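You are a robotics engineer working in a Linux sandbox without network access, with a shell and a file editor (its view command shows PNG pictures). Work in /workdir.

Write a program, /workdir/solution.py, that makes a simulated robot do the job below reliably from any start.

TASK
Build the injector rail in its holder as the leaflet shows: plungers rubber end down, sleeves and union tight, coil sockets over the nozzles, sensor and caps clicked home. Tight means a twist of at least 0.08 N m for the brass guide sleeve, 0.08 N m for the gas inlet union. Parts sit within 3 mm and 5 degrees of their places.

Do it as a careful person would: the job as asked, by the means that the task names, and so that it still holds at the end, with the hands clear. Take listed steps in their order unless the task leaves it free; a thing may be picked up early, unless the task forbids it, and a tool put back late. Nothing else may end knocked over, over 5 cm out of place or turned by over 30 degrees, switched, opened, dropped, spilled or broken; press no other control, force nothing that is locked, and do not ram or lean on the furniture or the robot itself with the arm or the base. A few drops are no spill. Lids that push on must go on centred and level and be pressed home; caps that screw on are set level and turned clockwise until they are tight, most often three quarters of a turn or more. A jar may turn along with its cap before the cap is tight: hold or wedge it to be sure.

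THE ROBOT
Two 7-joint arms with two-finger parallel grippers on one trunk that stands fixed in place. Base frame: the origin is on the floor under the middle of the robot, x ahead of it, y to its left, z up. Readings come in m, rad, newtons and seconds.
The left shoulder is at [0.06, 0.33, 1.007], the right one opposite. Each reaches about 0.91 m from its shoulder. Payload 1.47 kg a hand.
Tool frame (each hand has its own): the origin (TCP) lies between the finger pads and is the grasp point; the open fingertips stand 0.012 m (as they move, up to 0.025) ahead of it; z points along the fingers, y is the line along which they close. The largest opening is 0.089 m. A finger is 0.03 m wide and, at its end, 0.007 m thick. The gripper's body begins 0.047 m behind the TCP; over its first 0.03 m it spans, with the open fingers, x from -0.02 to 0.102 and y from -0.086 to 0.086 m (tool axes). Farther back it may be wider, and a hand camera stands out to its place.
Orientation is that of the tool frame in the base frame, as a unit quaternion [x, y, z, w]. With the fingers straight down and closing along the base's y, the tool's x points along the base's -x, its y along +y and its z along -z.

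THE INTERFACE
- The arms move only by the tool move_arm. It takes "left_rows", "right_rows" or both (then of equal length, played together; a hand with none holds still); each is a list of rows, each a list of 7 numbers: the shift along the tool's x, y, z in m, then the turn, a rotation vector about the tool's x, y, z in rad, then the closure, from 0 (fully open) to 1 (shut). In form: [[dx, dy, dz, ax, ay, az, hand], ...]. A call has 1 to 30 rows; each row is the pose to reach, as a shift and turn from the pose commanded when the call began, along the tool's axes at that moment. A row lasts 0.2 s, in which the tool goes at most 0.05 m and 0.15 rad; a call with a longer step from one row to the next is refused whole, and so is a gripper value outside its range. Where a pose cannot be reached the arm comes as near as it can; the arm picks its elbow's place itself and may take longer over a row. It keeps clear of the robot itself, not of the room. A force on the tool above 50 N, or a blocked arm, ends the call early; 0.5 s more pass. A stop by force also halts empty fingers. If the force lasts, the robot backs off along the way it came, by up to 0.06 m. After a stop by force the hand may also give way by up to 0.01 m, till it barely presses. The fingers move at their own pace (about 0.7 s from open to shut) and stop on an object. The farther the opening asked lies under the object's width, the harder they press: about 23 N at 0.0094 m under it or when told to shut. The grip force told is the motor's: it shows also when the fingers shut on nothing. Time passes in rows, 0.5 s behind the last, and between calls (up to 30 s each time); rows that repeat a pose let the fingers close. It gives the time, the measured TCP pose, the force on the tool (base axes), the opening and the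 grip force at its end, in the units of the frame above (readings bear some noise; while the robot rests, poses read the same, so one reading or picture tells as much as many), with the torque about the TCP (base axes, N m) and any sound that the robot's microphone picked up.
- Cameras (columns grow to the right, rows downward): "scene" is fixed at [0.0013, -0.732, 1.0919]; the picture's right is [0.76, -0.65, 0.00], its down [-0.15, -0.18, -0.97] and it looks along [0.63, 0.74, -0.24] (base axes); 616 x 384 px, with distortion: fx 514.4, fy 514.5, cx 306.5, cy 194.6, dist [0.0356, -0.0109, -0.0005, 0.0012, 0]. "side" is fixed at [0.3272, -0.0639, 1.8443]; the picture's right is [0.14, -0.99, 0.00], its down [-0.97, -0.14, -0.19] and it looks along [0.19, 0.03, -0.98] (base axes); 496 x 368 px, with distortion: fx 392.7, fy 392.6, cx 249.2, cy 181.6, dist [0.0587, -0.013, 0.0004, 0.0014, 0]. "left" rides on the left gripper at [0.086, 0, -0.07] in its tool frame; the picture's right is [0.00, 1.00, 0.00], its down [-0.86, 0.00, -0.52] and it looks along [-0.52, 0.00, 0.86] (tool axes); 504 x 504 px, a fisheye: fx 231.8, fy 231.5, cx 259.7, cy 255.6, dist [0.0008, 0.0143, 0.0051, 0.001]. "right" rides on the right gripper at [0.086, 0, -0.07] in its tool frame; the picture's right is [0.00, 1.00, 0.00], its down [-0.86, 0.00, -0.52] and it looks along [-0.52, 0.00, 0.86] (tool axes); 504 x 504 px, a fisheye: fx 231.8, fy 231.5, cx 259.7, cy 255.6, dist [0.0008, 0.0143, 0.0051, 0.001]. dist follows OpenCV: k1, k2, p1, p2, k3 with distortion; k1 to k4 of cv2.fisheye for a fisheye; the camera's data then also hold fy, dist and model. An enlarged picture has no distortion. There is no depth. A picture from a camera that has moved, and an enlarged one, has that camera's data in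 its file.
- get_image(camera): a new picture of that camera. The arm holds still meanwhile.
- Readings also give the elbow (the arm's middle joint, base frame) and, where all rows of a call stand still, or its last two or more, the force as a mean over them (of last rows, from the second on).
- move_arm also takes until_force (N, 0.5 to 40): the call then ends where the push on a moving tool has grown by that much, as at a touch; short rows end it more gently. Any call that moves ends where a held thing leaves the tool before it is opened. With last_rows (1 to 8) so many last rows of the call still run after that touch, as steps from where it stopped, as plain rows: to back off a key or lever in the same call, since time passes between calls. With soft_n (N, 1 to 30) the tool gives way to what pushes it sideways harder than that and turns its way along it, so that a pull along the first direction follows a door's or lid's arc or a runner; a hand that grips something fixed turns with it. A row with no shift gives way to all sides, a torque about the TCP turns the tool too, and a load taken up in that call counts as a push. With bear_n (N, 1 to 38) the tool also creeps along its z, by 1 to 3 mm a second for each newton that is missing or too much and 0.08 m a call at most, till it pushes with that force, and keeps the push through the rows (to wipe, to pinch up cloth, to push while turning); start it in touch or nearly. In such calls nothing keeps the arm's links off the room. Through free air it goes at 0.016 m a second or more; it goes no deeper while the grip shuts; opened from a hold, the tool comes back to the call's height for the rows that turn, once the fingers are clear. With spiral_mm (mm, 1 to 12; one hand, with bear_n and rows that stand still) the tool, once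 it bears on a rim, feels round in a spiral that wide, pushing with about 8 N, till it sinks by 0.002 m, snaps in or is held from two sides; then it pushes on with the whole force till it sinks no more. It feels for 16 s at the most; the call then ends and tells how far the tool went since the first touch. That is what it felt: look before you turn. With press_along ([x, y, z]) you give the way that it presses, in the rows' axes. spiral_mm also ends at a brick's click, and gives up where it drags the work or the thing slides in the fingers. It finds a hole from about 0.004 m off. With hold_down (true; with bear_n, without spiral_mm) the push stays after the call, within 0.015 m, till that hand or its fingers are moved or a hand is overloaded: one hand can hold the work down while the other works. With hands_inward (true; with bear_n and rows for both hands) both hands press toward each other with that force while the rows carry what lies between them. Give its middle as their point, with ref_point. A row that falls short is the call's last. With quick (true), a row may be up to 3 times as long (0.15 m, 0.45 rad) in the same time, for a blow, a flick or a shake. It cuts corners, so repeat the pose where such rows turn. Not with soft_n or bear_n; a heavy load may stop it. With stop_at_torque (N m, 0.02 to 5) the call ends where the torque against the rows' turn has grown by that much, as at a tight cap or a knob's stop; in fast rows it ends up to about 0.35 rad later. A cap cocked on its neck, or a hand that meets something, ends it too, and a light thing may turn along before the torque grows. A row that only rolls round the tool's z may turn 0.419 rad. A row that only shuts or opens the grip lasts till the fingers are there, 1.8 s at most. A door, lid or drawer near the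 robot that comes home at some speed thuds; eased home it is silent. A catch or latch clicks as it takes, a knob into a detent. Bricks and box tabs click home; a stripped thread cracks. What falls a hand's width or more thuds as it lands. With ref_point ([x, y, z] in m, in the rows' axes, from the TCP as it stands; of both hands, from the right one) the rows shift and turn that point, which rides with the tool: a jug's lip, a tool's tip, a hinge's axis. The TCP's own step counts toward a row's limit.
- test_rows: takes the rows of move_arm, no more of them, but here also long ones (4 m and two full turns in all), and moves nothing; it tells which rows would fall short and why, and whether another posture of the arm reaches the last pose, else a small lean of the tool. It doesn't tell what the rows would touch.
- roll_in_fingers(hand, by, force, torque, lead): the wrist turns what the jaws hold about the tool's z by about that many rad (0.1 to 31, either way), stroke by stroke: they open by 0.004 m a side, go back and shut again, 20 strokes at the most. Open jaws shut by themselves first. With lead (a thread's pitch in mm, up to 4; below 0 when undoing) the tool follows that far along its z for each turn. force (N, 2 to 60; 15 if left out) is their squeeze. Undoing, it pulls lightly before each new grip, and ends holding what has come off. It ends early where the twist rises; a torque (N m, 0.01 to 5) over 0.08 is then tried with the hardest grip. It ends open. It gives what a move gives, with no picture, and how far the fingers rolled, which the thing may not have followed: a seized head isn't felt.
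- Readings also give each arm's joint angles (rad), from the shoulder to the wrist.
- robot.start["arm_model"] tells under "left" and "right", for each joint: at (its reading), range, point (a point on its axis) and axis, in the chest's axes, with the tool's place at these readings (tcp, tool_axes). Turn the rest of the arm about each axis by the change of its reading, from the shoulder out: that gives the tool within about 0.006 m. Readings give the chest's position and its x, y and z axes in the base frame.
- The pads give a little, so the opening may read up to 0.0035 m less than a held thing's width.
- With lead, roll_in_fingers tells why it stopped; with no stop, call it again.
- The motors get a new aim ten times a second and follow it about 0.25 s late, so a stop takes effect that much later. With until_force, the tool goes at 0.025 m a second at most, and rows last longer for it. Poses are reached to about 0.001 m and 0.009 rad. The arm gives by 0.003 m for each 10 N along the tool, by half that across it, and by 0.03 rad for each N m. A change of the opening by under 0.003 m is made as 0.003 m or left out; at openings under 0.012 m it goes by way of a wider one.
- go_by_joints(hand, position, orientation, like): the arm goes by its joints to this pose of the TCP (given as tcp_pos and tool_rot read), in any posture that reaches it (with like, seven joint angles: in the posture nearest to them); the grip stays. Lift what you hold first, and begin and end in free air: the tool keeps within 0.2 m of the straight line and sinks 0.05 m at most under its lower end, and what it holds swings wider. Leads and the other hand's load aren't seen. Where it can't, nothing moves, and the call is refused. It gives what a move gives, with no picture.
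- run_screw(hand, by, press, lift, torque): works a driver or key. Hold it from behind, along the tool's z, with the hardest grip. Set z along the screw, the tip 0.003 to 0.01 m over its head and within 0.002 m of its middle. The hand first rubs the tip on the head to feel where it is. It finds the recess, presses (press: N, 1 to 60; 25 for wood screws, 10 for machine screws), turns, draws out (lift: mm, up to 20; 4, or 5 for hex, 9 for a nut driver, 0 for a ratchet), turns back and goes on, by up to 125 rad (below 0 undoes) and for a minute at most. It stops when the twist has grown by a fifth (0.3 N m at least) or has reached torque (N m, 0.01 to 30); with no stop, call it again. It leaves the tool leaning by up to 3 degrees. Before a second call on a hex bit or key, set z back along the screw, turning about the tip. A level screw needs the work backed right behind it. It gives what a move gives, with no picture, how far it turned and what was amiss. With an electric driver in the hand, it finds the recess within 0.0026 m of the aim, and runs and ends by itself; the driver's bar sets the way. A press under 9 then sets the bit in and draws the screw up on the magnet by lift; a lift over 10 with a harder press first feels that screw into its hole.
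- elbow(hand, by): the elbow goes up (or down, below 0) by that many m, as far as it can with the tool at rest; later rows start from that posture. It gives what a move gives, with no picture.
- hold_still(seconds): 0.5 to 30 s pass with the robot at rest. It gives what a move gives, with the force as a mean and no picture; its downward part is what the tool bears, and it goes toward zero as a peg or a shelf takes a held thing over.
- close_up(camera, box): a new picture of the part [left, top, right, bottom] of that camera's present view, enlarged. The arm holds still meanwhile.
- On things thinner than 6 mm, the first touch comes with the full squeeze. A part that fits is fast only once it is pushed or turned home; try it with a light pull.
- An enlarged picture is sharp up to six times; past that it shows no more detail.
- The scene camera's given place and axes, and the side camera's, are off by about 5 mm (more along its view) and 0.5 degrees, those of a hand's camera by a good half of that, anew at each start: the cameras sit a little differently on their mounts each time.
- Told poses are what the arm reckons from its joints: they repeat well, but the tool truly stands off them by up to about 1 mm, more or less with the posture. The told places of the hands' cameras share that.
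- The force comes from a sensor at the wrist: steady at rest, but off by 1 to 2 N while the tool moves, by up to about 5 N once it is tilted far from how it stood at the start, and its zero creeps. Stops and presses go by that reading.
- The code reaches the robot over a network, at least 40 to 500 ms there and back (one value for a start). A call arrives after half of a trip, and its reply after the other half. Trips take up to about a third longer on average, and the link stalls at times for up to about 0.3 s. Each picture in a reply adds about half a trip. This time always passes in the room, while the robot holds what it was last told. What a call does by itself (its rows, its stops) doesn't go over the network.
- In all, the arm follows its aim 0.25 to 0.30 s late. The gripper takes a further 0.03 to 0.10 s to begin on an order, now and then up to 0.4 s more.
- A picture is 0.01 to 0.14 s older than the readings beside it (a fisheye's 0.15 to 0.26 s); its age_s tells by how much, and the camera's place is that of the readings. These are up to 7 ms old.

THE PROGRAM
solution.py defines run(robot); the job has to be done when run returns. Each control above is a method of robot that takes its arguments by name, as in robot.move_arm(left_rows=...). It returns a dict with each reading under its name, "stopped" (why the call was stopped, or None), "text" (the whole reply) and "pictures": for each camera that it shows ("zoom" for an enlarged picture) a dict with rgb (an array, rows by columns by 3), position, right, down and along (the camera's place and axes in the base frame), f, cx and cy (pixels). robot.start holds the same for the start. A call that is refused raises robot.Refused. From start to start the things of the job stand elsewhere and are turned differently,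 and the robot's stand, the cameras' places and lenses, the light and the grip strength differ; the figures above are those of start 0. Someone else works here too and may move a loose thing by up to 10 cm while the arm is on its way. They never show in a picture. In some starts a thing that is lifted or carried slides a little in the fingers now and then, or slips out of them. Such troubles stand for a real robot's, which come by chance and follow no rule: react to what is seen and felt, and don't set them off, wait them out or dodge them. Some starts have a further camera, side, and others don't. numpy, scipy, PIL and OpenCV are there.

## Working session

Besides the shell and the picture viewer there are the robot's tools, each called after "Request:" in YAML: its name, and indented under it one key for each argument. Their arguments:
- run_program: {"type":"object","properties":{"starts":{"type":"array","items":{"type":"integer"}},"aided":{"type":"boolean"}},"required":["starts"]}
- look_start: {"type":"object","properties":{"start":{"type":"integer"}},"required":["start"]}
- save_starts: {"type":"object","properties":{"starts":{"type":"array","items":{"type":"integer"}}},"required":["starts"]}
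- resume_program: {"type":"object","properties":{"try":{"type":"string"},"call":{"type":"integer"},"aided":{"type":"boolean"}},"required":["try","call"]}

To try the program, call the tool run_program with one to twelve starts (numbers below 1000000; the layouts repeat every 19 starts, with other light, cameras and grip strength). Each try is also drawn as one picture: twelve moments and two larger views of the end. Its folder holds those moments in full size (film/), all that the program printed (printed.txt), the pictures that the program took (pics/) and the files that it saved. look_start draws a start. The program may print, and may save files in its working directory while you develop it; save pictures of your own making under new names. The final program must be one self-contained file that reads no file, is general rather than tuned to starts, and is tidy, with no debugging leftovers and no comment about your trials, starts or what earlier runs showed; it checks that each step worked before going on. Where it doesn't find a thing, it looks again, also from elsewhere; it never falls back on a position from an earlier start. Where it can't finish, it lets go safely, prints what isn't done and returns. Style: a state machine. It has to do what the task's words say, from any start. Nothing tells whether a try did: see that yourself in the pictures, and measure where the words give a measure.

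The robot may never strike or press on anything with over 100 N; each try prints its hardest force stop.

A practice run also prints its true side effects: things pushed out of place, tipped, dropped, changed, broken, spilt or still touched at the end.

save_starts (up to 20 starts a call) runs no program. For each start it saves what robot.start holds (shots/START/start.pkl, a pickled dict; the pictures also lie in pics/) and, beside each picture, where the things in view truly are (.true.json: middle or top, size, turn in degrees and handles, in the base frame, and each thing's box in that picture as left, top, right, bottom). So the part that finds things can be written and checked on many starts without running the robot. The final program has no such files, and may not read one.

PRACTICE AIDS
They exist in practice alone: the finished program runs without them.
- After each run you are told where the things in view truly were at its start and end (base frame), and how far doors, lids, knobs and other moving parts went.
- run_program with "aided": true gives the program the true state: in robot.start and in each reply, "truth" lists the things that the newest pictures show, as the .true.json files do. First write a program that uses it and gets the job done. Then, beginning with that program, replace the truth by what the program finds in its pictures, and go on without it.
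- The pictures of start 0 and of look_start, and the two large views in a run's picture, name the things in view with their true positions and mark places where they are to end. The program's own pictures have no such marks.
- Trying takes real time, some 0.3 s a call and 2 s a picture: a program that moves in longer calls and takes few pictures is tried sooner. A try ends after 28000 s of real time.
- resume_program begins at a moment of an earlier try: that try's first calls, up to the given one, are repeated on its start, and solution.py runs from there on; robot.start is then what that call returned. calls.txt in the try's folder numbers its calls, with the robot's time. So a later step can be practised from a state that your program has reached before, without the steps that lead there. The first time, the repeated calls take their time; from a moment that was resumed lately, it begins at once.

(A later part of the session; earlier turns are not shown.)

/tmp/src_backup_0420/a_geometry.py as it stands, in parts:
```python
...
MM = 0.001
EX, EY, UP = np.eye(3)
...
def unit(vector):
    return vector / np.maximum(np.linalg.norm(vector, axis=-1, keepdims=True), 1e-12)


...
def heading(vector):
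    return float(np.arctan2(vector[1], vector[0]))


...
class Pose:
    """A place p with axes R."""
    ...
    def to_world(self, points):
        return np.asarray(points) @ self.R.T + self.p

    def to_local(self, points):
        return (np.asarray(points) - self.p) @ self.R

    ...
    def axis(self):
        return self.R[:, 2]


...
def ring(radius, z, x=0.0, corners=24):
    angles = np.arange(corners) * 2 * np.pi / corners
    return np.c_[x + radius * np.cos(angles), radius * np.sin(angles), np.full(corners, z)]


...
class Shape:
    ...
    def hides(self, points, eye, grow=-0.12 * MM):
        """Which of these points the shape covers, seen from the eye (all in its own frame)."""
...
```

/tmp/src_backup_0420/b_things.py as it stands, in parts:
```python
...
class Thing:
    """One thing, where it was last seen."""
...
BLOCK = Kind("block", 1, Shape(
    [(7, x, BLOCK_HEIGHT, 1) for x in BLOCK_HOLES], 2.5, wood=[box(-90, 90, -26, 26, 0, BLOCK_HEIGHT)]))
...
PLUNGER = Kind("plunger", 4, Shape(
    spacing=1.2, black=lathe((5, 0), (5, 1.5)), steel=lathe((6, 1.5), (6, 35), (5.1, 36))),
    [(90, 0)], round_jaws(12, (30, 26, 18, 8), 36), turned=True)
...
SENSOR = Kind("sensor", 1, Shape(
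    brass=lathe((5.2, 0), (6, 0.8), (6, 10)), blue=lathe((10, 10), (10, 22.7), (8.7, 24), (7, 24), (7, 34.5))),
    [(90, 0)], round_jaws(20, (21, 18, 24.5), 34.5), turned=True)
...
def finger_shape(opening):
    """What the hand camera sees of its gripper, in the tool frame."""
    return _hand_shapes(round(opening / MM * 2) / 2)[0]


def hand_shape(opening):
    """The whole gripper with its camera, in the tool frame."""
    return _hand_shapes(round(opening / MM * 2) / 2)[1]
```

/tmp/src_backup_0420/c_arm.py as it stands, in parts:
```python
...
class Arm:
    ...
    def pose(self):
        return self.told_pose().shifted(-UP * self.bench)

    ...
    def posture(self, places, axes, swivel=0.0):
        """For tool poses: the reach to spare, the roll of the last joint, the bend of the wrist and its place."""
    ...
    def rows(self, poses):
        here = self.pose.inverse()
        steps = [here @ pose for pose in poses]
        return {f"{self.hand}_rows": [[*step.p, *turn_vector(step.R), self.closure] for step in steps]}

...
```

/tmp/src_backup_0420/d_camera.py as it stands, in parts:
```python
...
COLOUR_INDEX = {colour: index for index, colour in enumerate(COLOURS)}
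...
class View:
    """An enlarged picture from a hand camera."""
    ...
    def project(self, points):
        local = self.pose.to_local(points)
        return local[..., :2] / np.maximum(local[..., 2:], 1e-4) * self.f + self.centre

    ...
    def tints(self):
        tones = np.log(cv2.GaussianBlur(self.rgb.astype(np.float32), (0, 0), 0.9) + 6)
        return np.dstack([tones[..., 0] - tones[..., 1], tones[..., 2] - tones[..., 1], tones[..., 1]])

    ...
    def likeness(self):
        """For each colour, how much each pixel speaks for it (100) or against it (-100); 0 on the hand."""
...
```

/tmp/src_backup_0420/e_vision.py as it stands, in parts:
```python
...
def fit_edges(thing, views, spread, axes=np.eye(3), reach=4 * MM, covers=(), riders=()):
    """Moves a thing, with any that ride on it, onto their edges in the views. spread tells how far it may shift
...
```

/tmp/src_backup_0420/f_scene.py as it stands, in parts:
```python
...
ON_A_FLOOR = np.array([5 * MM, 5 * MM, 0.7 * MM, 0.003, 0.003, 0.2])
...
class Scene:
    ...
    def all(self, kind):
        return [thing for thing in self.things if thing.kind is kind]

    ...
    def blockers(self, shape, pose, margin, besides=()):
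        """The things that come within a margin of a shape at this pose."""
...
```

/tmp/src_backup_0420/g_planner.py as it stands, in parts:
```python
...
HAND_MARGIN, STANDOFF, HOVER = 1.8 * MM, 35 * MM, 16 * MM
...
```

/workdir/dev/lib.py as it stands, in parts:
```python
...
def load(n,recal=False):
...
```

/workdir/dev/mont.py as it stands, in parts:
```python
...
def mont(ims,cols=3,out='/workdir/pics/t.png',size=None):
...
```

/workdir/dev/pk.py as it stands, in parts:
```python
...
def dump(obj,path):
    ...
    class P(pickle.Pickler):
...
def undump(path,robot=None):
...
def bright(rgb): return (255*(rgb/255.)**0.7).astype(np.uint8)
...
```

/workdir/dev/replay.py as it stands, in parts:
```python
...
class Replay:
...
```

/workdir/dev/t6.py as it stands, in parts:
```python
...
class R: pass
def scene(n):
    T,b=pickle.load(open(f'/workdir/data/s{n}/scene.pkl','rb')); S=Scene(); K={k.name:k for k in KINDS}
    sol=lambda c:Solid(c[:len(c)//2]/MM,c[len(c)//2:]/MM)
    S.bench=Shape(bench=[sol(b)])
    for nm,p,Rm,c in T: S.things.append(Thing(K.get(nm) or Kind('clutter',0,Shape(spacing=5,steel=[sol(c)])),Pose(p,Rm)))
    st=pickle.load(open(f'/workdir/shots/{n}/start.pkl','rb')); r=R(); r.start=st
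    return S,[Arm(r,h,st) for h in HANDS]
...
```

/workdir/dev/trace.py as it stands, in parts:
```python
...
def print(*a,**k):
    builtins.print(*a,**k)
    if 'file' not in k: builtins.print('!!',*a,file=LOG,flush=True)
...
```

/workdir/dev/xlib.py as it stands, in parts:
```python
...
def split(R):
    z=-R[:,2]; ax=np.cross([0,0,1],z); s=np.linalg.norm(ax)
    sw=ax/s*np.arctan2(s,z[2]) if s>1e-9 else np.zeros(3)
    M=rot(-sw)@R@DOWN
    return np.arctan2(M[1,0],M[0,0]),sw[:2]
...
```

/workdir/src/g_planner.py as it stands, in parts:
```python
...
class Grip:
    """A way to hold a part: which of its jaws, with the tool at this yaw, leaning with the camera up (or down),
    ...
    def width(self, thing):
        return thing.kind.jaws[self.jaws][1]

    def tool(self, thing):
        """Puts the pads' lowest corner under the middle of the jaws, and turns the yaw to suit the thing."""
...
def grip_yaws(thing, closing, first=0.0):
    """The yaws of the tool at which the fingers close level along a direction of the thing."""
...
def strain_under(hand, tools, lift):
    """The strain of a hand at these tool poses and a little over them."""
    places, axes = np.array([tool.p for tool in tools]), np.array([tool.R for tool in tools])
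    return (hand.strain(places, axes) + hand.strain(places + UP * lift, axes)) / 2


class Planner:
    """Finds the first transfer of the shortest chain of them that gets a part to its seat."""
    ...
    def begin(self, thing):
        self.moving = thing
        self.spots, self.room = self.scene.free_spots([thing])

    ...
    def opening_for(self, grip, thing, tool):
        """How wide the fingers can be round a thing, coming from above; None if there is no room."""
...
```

```bash
cd /workdir; cat dev/replay.py dev/pk.py dev/pic.py dev/tr.sh dev/ctx.sh; ls runs | tail -20; ls runs/024_start16 | head -30
```

```text
# offline replay of a run: R=Replay('runs/021_start0',334); job=R.job
import re,ast
class Replay:
    class Refused(Exception): pass
    def __init__(s,run,n):
        s.run=run=glob.glob('/workdir/runs/%s*'%run)[0]; s.n=n; s.replies={}
        for l in open(run+'/calls.log'):
            k=int(l.split()[0]); t=l.split(' | ',1)[1]; d={'text':t.replace(' ; ','\n'),'stopped':None,'pictures':{}}
            for part in t.split(' ; '):
                if ': ' in part:
                    a,b=part.strip().split(': ',1)
                    if a.startswith('stopped'): d['stopped']=b
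                    elif a=='heard': d[a]=b
                    else:
                        try: d[a]=ast.literal_eval(b)
                        except Exception: pass
            s.replies[k]=d
        calls=[int(l.split()[0]) for l in open(run+'/calls.txt') if l.strip().endswith('close_up')]
        pics=sorted(glob.glob(run+'/pics/*_zoom.json'),key=lambda f:int(os.path.basename(f).split('_')[0]))
        s.pics=dict(zip(calls[::-1],pics[::-1]))
        s.job=undump(run+'/ck%d.pkl'%n,s)
    def __getattr__(s,name):
        def f(**k):
            s.n+=1
            if name=='close_up':
                p=json.load(open(s.pics[s.n])); p['rgb']=cv2.imread(s.pics[s.n][:-4]+'png')[...,::-1].copy(); return {'pictures':{'zoom':p}}
            return s.replies[s.n]
        return f
import pickle,sys,types,os,io,time
_KN={id(k):k.name for k in KINDS}; _SN={id(k.shape):k.name for k in KINDS}; _K={k.name:k for k in KINDS}
def dump(obj,path):
    m=sys.modules.get(__name__)
    if m is None or getattr(m,'Pose',None) is not Pose:
        m=types.ModuleType(__name__); m.__dict__.update(globals()); sys.modules[__name__]=m
    class P(pickle.Pickler):
        def persistent_id(s,o):
            if id(o) in _KN: return 'K'+_KN[id(o)]
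            if id(o) in _SN: return 'S'+_SN[id(o)]
            if type(o).__name__=='Counting': return 'R'
            if isinstance(o,dict) and 'rgb' in o and 'along' in o: return 'N'
            if o is UP: return 'U'
    with open(path,'wb') as f: P(f).dump(obj)
def undump(path,robot=None):
    class U(pickle.Unpickler):
        def persistent_load(s,i): return _K[i[1:]] if i[0]=='K' else _K[i[1:]].shape if i[0]=='S' else robot if i=='R' else UP if i=='U' else None
        def find_class(s,mod,name):
            if not mod.startswith(('numpy','scipy','builtins','collections','_codecs','copyreg','functools')) and name.split('.')[0] in globals():
                o=globals()[name.split('.')[0]]
                for p in name.split('.')[1:]: o=getattr(o,p)
                return o
            return super().find_class(mod,name)
    return U(open(path,'rb')).load()
def bright(rgb): return (255*(rgb/255.)**0.7).astype(np.uint8)
def draw(v,things,scale=1):
    im=cv2.resize(bright(v.rgb),None,fx=scale,fy=scale,interpolation=cv2.INTER_CUBIC)
    for t in things:
        P=t.pose.to_world(t.shape.edges_seen(t.pose.to_local(v.pose.p))[0])
        for u in (v.project(P)+0.5)*scale-0.5:
            if np.abs(u).max()<5000: cv2.circle(im,tuple(int(a) for a in np.round(u*4)),3,(255,0,255),-1,cv2.LINE_AA,2)
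    return im
# pic.py cols size run:call[:raw] ...  -> montage; raw picture of that call, or the overlay jpgs with 'o'
import sys,glob,os,cv2,numpy as np
sys.path.insert(0,'/workdir/dev'); from mont import mont
ims=[]
for a in sys.argv[3:]:
    run,calls,*o=a.split(':'); d=glob.glob('/workdir/runs/'+run)[0]
    cs=[int(l.split()[0]) for l in open(d+'/calls.txt') if l.strip().endswith('close_up')]
    pics=sorted(glob.glob(d+'/pics/*_zoom.png'),key=lambda f:int(os.path.basename(f).split('_')[0])); P=dict(zip(cs[::-1],pics[::-1]))
    for c in calls.split(','):
        for f in (sorted(glob.glob(d+'/%04d_*.jpg'%int(c))) if o else [P[int(c)]]):
            im=cv2.imread(f)[...,::-1]
            if not o: im=(255*(im/255.)**0.7).astype(np.uint8)
            im=np.ascontiguousarray(im); cv2.putText(im,run[4:]+' '+c,(5,20),0,0.6,(255,255,0),2); ims.append(im)
mont(ims,int(sys.argv[1]),size=int(sys.argv[2]))
#!/bin/bash
# tr.sh run from to : trace between two call numbers
awk -v a=$2 -v b=$3 '/^[A-Z_]+ call/{c=$3} c>=a && c<=b' /workdir/runs/$1*/trace.txt | sed -E 's/ +/ /g; s/\[ /[/g; s/ real [0-9]+//' | cut -c1-${4:-230}
#!/bin/bash
# ctx.sh run [before] [after]: trace round each message
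grep -B${2:-8} -A${3:-2} -E '^!! ([a-z_]+:|There|Not)' /workdir/runs/$1/trace.txt | sed -E 's/ +/ /g; s/\[ /[/g; s/ real [0-9]+//' | cut -c1-${4:-260}
017_start0
018_start0
019_start0
020_start0
021_start0
022_start0
023_start0
023_start1
023_start2
023_start3
024_start1
024_start10
024_start11
024_start12
024_start16
024_start4
024_start5
024_start6
024_start7
024_start8
0060_approach_rail_0.jpg
0062_grasp_rail_1.jpg
0071_align_rail_2.jpg
0071_align_rail_3.jpg
0074_align_rail_4.jpg
0074_align_rail_5.jpg
0076_insert_rail_6.jpg
0078_insert_rail_7.jpg
0082_verify_rail_8.jpg
0082_verify_rail_9.jpg
0086_approach_plunger_10.jpg
0088_grasp_plunger_11.jpg
0092_align_plunger_12.jpg
0094_align_plunger_13.jpg
0096_insert_plunger_14.jpg
0099_verify_plunger_15.jpg
0101_approach_plunger_16.jpg
0103_grasp_plunger_17.jpg
0107_put_down_plunger_18.jpg
0111_put_down_plunger_19.jpg
0114_approach_plunger_20.jpg
0116_grasp_plunger_21.jpg
0120_align_plunger_22.jpg
0122_align_plunger_23.jpg
0124_insert_plunger_24.jpg
0126_insert_plunger_25.jpg
0129_verify_plunger_26.jpg
0132_approach_block_28.jpg
0132_approach_plunger_27.jpg
0134_grasp_plunger_29.jpg
```

```bash
cd /workdir; cat > /tmp/q.py <<'E'
exec(open('/workdir/dev/t6.py').read().split("if __name__")[0])
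S,arms=scene(9); P=Planner(S,arms); s=S.all(SENSOR)[0]; B=S.all(BLOCK)[0]
print('sensor in block frame',B.pose.to_local(s.pose.p)/MM,s.pose.axis@B.pose.R,'block',B.pose.p,np.degrees(heading(B.pose.R[:,0])))
for t in S.things:
    if np.linalg.norm(t.middle-s.middle)<0.12: print(t.kind.name,t.middle,B.pose.to_local(t.middle)/MM)
P.begin(s); h=arms[0]
for yaw in grip_yaws(s,UP):
  for st in STANCES:
    g=Grip(h,3,yaw,*st); t=g.tool(s); w=g.width(s)
    if abs(st[0])<0.6: print('yaw %.0f lean %.0f off %.0f'%(np.degrees(yaw),np.degrees(st[0]),st[1]/MM),'strain %.2f'%strain_under(h,[t],STANDOFF)[0],np.array(h.posture(t.p,t.R)[:3]),P.opening_for(g,s,t),[b.kind.name for b in S.blockers(hand_shape(w+.0045),t,HAND_MARGIN,[s])])
E
python /tmp/q.py
```

```text
sensor in block frame [ 94.19 -41.34   9.23] [-0.99  0.13  0.  ] block [0.72 0.35 0.  ] 88.22632519161372
block [0.72 0.35 0.01] [-0.  0. 11.]
sensor [0.76 0.42 0.01] [ 76.47 -38.99   9.25]
plunger [0.72 0.35 0.03] [-0.01 -0.1  27.9 ]
plunger [0.72 0.38 0.03] [35.9  -0.05 28.15]
yaw -189 lean 0 off 0 strain 0.59 [0.01 0.29 1.18] None ['block']
yaw -189 lean 10 off 0 strain 0.00 [0.06 0.35 0.79] None ['block']
yaw -189 lean -10 off 0 strain inf [-0.03  0.27  1.55] None ['block']
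yaw -189 lean 20 off 0 strain 0.11 [0.09 0.48 0.5 ] None ['block']
yaw -189 lean -20 off 0 strain inf [-0.07  0.26  1.72] None ['block']
yaw -189 lean 25 off 0 strain 0.61 [0.1  0.61 0.37] None ['block', 'plunger']
yaw -189 lean -25 off 0 strain inf [-0.09  0.25  1.8 ] None ['block']
yaw -189 lean 30 off 0 strain inf [0.12 0.83 0.26] None ['block', 'plunger']
yaw -189 lean -30 off 0 strain inf [-0.12  0.25  1.88] None ['block']
yaw -189 lean 0 off -6 strain 0.83 [0.01 0.29 1.22] None ['block']
yaw -189 lean 0 off 6 strain 0.39 [0.02 0.29 1.14] None ['block']
yaw -189 lean 0 off -11 strain inf [0.   0.29 1.27] 0.0485 []
yaw -189 lean 0 off 11 strain 0.26 [0.02 0.3  1.12] None ['block', 'plunger']
yaw -189 lean 10 off -6 strain 0.00 [0.05 0.35 0.81] None ['block']
yaw -189 lean 10 off 6 strain 0.00 [0.06 0.36 0.78] None ['block', 'plunger']
yaw -189 lean 10 off -11 strain 0.00 [0.05 0.35 0.83] None ['block']
yaw -189 lean 10 off 11 strain 0.00 [0.07 0.36 0.76] None ['block', 'plunger']
yaw -189 lean -10 off -6 strain inf [-0.04  0.27  1.55] None ['block']
yaw -189 lean -10 off 6 strain inf [-0.03  0.27  1.55] None ['block']
yaw -189 lean -10 off -11 strain inf [-0.04  0.27  1.55] 0.0485 []
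yaw -189 lean -10 off 11 strain inf [-0.02  0.27  1.55] None ['block']
yaw -9 lean 0 off 0 strain 1.59 [ 0.01 -2.85  1.18] None ['block']
yaw -9 lean 10 off 0 strain inf [-0.03 -2.87  1.55] None ['block']
yaw -9 lean -10 off 0 strain 0.84 [ 0.06 -2.79  0.79] None ['block']
yaw -9 lean 20 off 0 strain inf [-0.07 -2.88  1.72] None ['block']
yaw -9 lean -20 off 0 strain 0.66 [ 0.09 -2.66  0.5 ] None ['block']
yaw -9 lean 25 off 0 strain inf [-0.09 -2.89  1.8 ] None ['block']
yaw -9 lean -25 off 0 strain 0.94 [ 0.1  -2.53  0.37] None ['block', 'plunger']
yaw -9 lean 30 off 0 strain inf [-0.12 -2.89  1.88] None ['block']
yaw -9 lean -30 off 0 strain inf [ 0.12 -2.31  0.26] None ['block', 'plunger']
yaw -9 lean 0 off -6 strain 1.38 [ 0.02 -2.85  1.14] None ['block']
yaw -9 lean 0 off 6 strain inf [ 0.01 -2.85  1.22] None ['block']
yaw -9 lean 0 off -11 strain 1.24 [ 0.02 -2.84  1.12] None ['block', 'plunger']
yaw -9 lean 0 off 11 strain inf [ 0.   -2.85  1.27] 0.0485 []
yaw -9 lean 10 off -6 strain inf [-0.03 -2.87  1.55] None ['block']
yaw -9 lean 10 off 6 strain inf [-0.04 -2.87  1.55] None ['block']
yaw -9 lean 10 off -11 strain inf [-0.02 -2.87  1.55] None ['block']
yaw -9 lean 10 off 11 strain inf [-0.04 -2.88  1.55] 0.0485 []
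yaw -9 lean -10 off -6 strain 0.82 [ 0.06 -2.78  0.78] None ['block', 'plunger']
yaw -9 lean -10 off 6 strain 0.85 [ 0.05 -2.79  0.81] None ['block']
yaw -9 lean -10 off -11 strain 0.81 [ 0.07 -2.78  0.76] None ['block', 'plunger']
yaw -9 lean -10 off 11 strain 0.86 [ 0.05 -2.8   0.83] None ['block']
```

```bash
cd /workdir; dev/tr.sh 024_start16 129 222 170 | grep -v '^  *[0-9]' | head -70; python dev/pic.py 4 400 024_start16:132,134,159,178,197,199,219 024_start10:132
```

```text
PLAN call 129 t 264
APPROACH call 129 t 264 plunger [0.82 0.29 0.01] tilt 90 left jaws 0 lean -25 open 26.0 -> [0.48 -0.02 0. ]
 measure plunger share 0.84 n 1 first 0.84 d [0.15 0.42 -0.89] [1.11 -0.11 2.37]
 measure block share 0.77 n 1 first 0.77 d [0.55 1.5 -0.37] [0.13 0.02 0.31]
GRASP call 132 t 274
 measure plunger share 0.63 n 1 first 0.63 d [0.31 0.07 0.41] [-0.05 0.01 -0.1 ]
PUT_DOWN call 136 t 282
!! put_down: a plunger slipped out of the fingers
RECOVER call 137 t 283
SEARCH call 139 t 287
 found [('plunger', array([0.81, 0.28, 0.01]), 90)]
PLAN call 145 t 302
APPROACH call 145 t 302 plunger [0.81 0.28 0.01] tilt 90 left jaws 0 lean 20 open 26.0 -> [0.46 -0.03 0.01]
 measure plunger share 0.81 n 1 first 0.81 d [-0.85 -0.12 -0.08] [-0.12 0.01 0.31]
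GRASP call 147 t 308
 measure plunger share 0.87 n 1 first 0.87 d [-0.24 -0.25 0.05] [0.02 0.02 -0.05]
PUT_DOWN call 151 t 316
 measure plunger load share 0.85 n 1 first 0.85 d [-0.33 0.25 -0.13] [0.05 0.43 -0.21]
 measure plunger share 0.77 n 1 first 0.77 d [-0.19 0.21 -0.12] [0.15 -0. -0.42]
PLAN call 157 t 326
APPROACH call 157 t 326 plunger [0.48 -0.02 0.01] tilt 90 left jaws 0 lean -35 open 26.0 -> [0.48 -0.02 0. ]
 measure plunger share 0.70 n 1 first 0.70 d [1.23 0.05 -0.65] [-0.12 0.02 -0.17]
GRASP call 159 t 330
 measure plunger share 0.74 n 1 first 0.74 d [-0.19 -0.35 0.08] [0.09 0.01 0.13]
PUT_DOWN call 163 t 337
!! put_down: a plunger slipped out of the fingers
RECOVER call 164 t 341
SEARCH call 166 t 347
 found [('plunger', array([0.48, -0.02, 0.02]), 0)]
PLAN call 173 t 364
APPROACH call 173 t 364 plunger [0.48 -0.02 0.02] tilt 0 right jaws 0 lean 0 open 26.0 -> plunger C
 measure plunger share 0.75 n 1 first 0.75 d [0.69 0.36 -0.06] [0.01 -0.01 1.66]
GRASP call 178 t 379
 measure plunger share 0.75 n 1 first 0.75 d [0.05 0.21 -0.14] [0. -0.01 1.22]
ALIGN call 182 t 386
 measure plunger load share 0.81 n 1 first 0.81 d [0.11 0.42 0.2 ] [0.44 0. 0.01]
 work share 0.71 [0.25 0.56 0.11] [-0. 0. -0.06]
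 measure plunger load share 0.76 n 1 first 0.76 d [-0.09 -0.11 0.19] [0.26 -0.17 -0.01]
 work share 0.71 [0.11 -0.14 -0.37] [-0. -0. 0.02]
INSERT call 186 t 391
 measure plunger load share 0.85 n 1 first 0.85 d [-0.19 0.23 0.16] [-0.05 -0.86 -0.02]
 measure plunger load share 0.72 n 12 first 0.68 d [2.78 -0.54 -1.92] [-0.28 7.24 0.03]
FASTEN call 190 t 403
VERIFY call 192 t 407
 work share 0.77 [0.5 -0.2 0.03] [-0. -0. 0.09]
 measure plunger share 0.79 n 1 first 0.79 d [-0.56 -0.21 -0.07] [0.04 -0.06 0.95]
PLAN call 193 t 407
APPROACH call 193 t 407 plunger [0.68 0.12 0.01] tilt 90 left jaws 3 lean 0 open 20.0 -> [0.48 -0. 0.01]
 measure plunger share 0.67 n 1 first 0.67 d [0.03 0.72 0.15] [-0. 0.03 1.95]
 measure cap share 0.82 n 1 first 0.82 d [-0.72 0.73 0.55] [-0.01 0. 0.4 ]
GRASP call 197 t 421
 measure plunger share 0.81 n 1 first 0.81 d [-0.16 0.17 -0.05] [-0. -0.02 0.3 ]
PUT_DOWN call 201 t 428
 measure plunger load share 0.82 n 1 first 0.82 d [-0.08 -0.53 0.21] [0.01 -0.54 -0.24]
 measure plunger share 0.71 n 1 first 0.71 d [0.22 -0.7 -0.26] [0. 0. -0.24]
PLAN call 207 t 438
APPROACH call 207 t 438 plunger [0.48 -0.02 0.01] tilt 90 left jaws 0 lean -35 open 26.0 -> [0.48 -0.02 0. ]
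 measure plunger share 0.66 n 1 first 0.66 d [1.14 0.28 -0.78] [-0.19 -0.02 -0.26]
GRASP call 209 t 442
 measure plunger share 0.67 n 1 first 0.67 d [0.71 -0.15 -0.53] [-0.11 0.01 -0.16]
PUT_DOWN call 213 t 449
 measure plunger load share 0.85 n 1 first 0.85 d [-0.39 -0.4 1.43] [0.13 0.1 0.3 ]
 measure plunger share 0.74 n 1 first 0.74 d [-0.65 -0.05 -0.06] [-0.65 0.02 0.46]
PLAN call 219 t 460
APPROACH call 219 t 460 plunger [0.48 -0.02 0.02] tilt 0 right jaws 0 lean 0 open 26.0 -> plunger B
 measure plunger share 0.72 n 1 first 0.72 d [-1.37 -0.82 -0.17] [-0. 0.05 0.28]
```

View /workdir/pics/t.png

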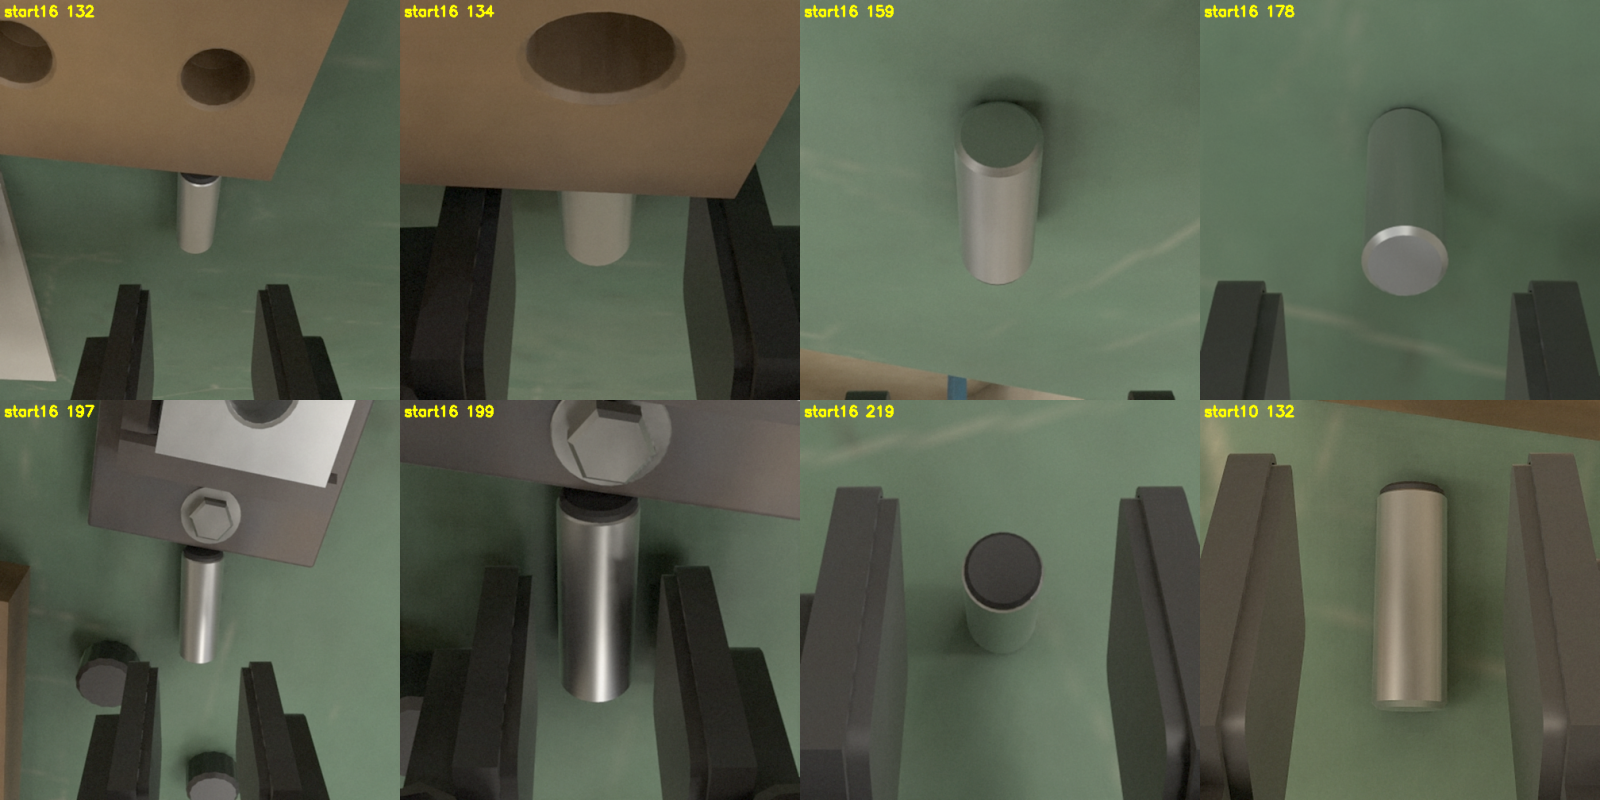

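```bash
cd /workdir; cat > dev/pl.py <<'E'
exec(open('/workdir/dev/lib.py').read())
out=[]
for run in sorted(glob.glob('/workdir/runs/02[34]_*')):
    cks=sorted(int(f.split('ck')[-1][:-4]) for f in glob.glob(run+'/ck*.pkl')); R=Replay(os.path.basename(run)+'/',cks[0]) if 0 else None
    calls=[int(l.split()[0]) for l in open(run+'/calls.txt') if l.strip().endswith('close_up')]
    pics=dict(zip(calls[::-1],sorted(glob.glob(run+'/pics/*_zoom.json'),key=lambda f:int(os.path.basename(f).split('_')[0]))[::-1]))
    for f in sorted(glob.glob(run+'/*_plunger_*.jpg')):
        b=os.path.basename(f); n=int(b[:4]); st=b[5:].split('_plunger')[0]
        if st not in('approach','grasp','verify','put_down'): continue
        if st in('approach','grasp'): ck=max(c for c in cks if c<n)
        else:
            if n not in cks: continue
            ck=n
        job=undump(run+'/ck%d.pkl'%ck); p=json.load(open(pics[n])); p['rgb']=cv2.imread(pics[n][:-4]+'png')[...,::-1].copy()
        best=None
        for h in job.hands:
            v=View(p,h.eye)
            if h.hand!=p.get('hand',p.get('camera',h.hand)): continue
            for t in job.scene.all(PLUNGER):
                d=np.linalg.norm(v.project(t.middle)-v.size/2)/v.size[0]
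                if d<0.2 and v.pose.to_local(t.middle)[2]>0:
                    v.fingers=finger_shape(0.026 if st!='verify' else 0.019)
                    ft,sh=fit_edges(t,[v],ON_A_FLOOR,reach=5*MM,covers=job.scene.things)
                    if best is None or sh>best[0]: best=(sh,ft,v,[o for o in job.scene.things if o is not t])
        if best is None or best[0]<0.45: continue
        sh,t,v,cov=best
        out.append(dict(run=os.path.basename(run),n=n,st=st,p=p,pose=(t.pose.p,t.pose.R),corr=(v.eye.correction.p,v.eye.correction.R),ck=ck,hand=v.eye.arm.hand,share=sh))
pickle.dump(out,open('/workdir/data/plungers.pkl','wb')); print(len(out))
E
time python dev/pl.py
```

```text
196
real	0m11.706s
user	0m10.803s
sys	0m0.602s
```

```bash
cd /workdir; cat > dev/pl2.py <<'E'
exec(open('/workdir/dev/lib.py').read())
D=pickle.load(open('/workdir/data/plungers.pkl','rb')); ims=[]; rows=[]
for d in D:
    job=undump('/workdir/runs/%s/ck%d.pkl'%(d['run'],d['ck'])); h=[h for h in job.hands if h.hand==d['hand']][0]; v=View(d['p'],h.eye); t=Thing(PLUNGER,Pose(*d['pose']))
    v.fingers=finger_shape(0.026)
    eye=t.pose.to_local(v.pose.p); end=int(eye[2]>0.018); face=unit(eye-UP*0.036*end)[2]*(2*end-1)
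    pts=t.pose.to_world(np.vstack([ring(r,36*end,corners=10) for r in(1,2.2,3.4)])*MM); ok=np.ones(len(pts),bool)
    for o in job.scene.things:
        if o.kind is not PLUNGER: ok&=~o.shape.hides(o.pose.to_local(pts),o.pose.to_local(v.pose.p),0.5*MM)
    if face<0.2 or ok.sum()<10: continue
    T=v.tints(); px=np.round(v.project(pts[ok])).astype(int); m=np.median(T[px[:,1],px[:,0]],0)
    b=(np.abs(T[...,:2]-h.eye.bench_tint)<0.09).all(2); bm=np.median(T[b],0) if b.sum()>800 else np.r_[h.eye.bench_tint,4.6]
    lk=v.likeness[COLOUR_INDEX['black']][px[:,1],px[:,0]].mean()
    rows.append((m[2]-bm[2],d['run'],d['n'],d['st'],end,round(face,2),round(np.degrees(t.tilt)),m-bm,round(lk),round(m[2],2),v,t))
rows.sort(key=lambda r:r[0])
for r in rows[:48]: print(*r[1:10])
print(len(rows),'rest: ends',[r[4] for r in rows[48:]].count(0),'max lk',max(r[8] for r in rows[48:]))
ims=[]
for r in rows[:48]:
    v,t=r[10:]; c=np.round(v.project(t.middle)).astype(int); w=int(0.024*v.f/np.linalg.norm(t.middle-v.pose.p))
    im=cv2.resize(cv2.getRectSubPix(bright(v.rgb),(2*w,2*w),tuple(map(float,c))),(130,130)); cv2.putText(im,'%d %.2f'%(r[4],r[0]),(2,12),0,0.45,(255,255,0),1); ims.append(im)
mont(ims,12,size=130)
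E
python dev/pl2.py
```

```text
024_start16 211 grasp 1 0.95 90 [ 0.22  0.03 -1.81] -68 2.65
024_start16 209 approach 1 0.84 90 [ 0.19  0.01 -1.7 ] -41 2.94
024_start16 207 put_down 1 0.4 90 [ 0.2   0.04 -1.4 ] 50 3.01
024_start16 225 grasp 1 0.69 0 [ 0.23  0.19 -1.27] 89 2.94
024_start16 223 approach 1 0.79 0 [ 0.25  0.19 -1.11] 100 3.33
024_start16 236 verify 1 0.76 0 [ 0.26  0.19 -0.96] 100 3.12
024_start16 219 put_down 1 0.97 0 [ 0.23  0.18 -0.9 ] 100 3.65
024_start1 157 approach 1 0.81 90 [ 0.01 -0.04 -0.65] -100 3.98
024_start1 155 put_down 1 0.49 90 [-0.   -0.05 -0.64] -100 3.9
024_start1 145 approach 1 0.48 90 [-0.03 -0.06 -0.57] -100 3.8
024_start16 159 approach 1 0.83 90 [ 0.03 -0.01 -0.56] -100 4.03
024_start16 147 approach 1 0.31 90 [-0.   -0.07 -0.53] -100 3.76
024_start16 157 put_down 1 0.32 90 [ 0.02 -0.01 -0.43] -100 3.87
024_start10 130 verify 1 0.79 0 [ 0.23  0.1  -0.43] 89 4.09
024_start1 147 grasp 1 0.6 90 [-0.03 -0.05 -0.41] -100 3.91
024_start16 161 grasp 1 0.95 90 [ 0.05 -0.   -0.29] -100 3.98
024_start1 159 grasp 1 0.93 90 [ 0.01 -0.03 -0.19] -100 4.01
024_start16 149 grasp 1 0.38 90 [-0.01 -0.07 -0.18] -100 3.8
024_start12 150 verify 1 0.77 0 [ 0.22  0.13 -0.13] 76 4.37
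023_start2 134 grasp 1 0.69 0 [ 0.25  0.08 -0.12] 79 4.23
023_start2 151 grasp 1 0.69 0 [ 0.25  0.09 -0.11] 71 4.25
024_start16 111 put_down 1 0.9 0 [ 0.24  0.15 -0.1 ] 39 4.41
024_start6 70 put_down 1 0.81 0 [ 0.23  0.13 -0.1 ] 32 4.35
023_start2 165 grasp 1 0.68 0 [ 0.25  0.08 -0.09] 69 4.23
023_start2 130 verify 1 0.79 0 [ 0.25  0.11 -0.07] 50 4.04
024_start16 99 verify 1 0.8 0 [ 0.23  0.14 -0.06] 57 4.28
024_start10 142 put_down 1 0.33 0 [ 0.22  0.16 -0.06] 42 4.64
024_start12 116 verify 1 0.77 0 [ 0.24  0.12 -0.04] 50 4.37
023_start3 161 grasp 1 0.83 0 [ 0.18  0.18 -0.04] 50 4.46
023_start2 147 verify 1 0.78 0 [ 0.25  0.12 -0.04] 41 4.14
024_start4 142 approach 1 0.79 0 [ 0.26  0.11 -0.03] 1 4.31
024_start4 142 approach 1 0.79 0 [ 0.26  0.11 -0.03] 1 4.31
023_start2 161 verify 1 0.79 0 [ 0.25  0.13 -0.03] 48 4.15
024_start7 132 grasp 1 0.83 0 [ 0.21  0.16 -0.03] 50 4.25
023_start2 149 approach 1 0.8 0 [ 0.24  0.12 -0.03] 47 4.35
023_start2 178 verify 1 0.78 0 [ 0.24  0.12 -0.02] 46 4.13
023_start2 118 approach 1 0.8 0 [ 0.23  0.13 -0.01] 28 4.17
023_start2 132 approach 1 0.8 0 [ 0.23  0.13 -0.01] 39 4.34
023_start2 163 approach 1 0.81 0 [0.22 0.11 0.01] 32 4.33
024_start6 155 verify 1 0.78 0 [0.22 0.19 0.01] 31 4.53
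024_start6 110 verify 1 0.79 0 [0.23 0.2  0.01] 37 4.43
024_start1 86 approach 1 0.8 0 [0.25 0.13 0.02] -1 4.51
024_start4 123 put_down 1 0.8 0 [0.24 0.15 0.02] 3 4.33
024_start5 131 approach 1 0.98 0 [0.25 0.08 0.03] -51 4.28
024_start4 113 approach 1 0.79 0 [0.26 0.12 0.03] 2 4.33
024_start4 113 approach 1 0.79 0 [0.26 0.12 0.03] 2 4.33
024_start6 125 verify 1 0.78 0 [0.23 0.2  0.04] 29 4.4
024_start6 140 verify 1 0.78 0 [0.22 0.19 0.04] 22 4.57
190 rest: ends 0 max lk 33
```

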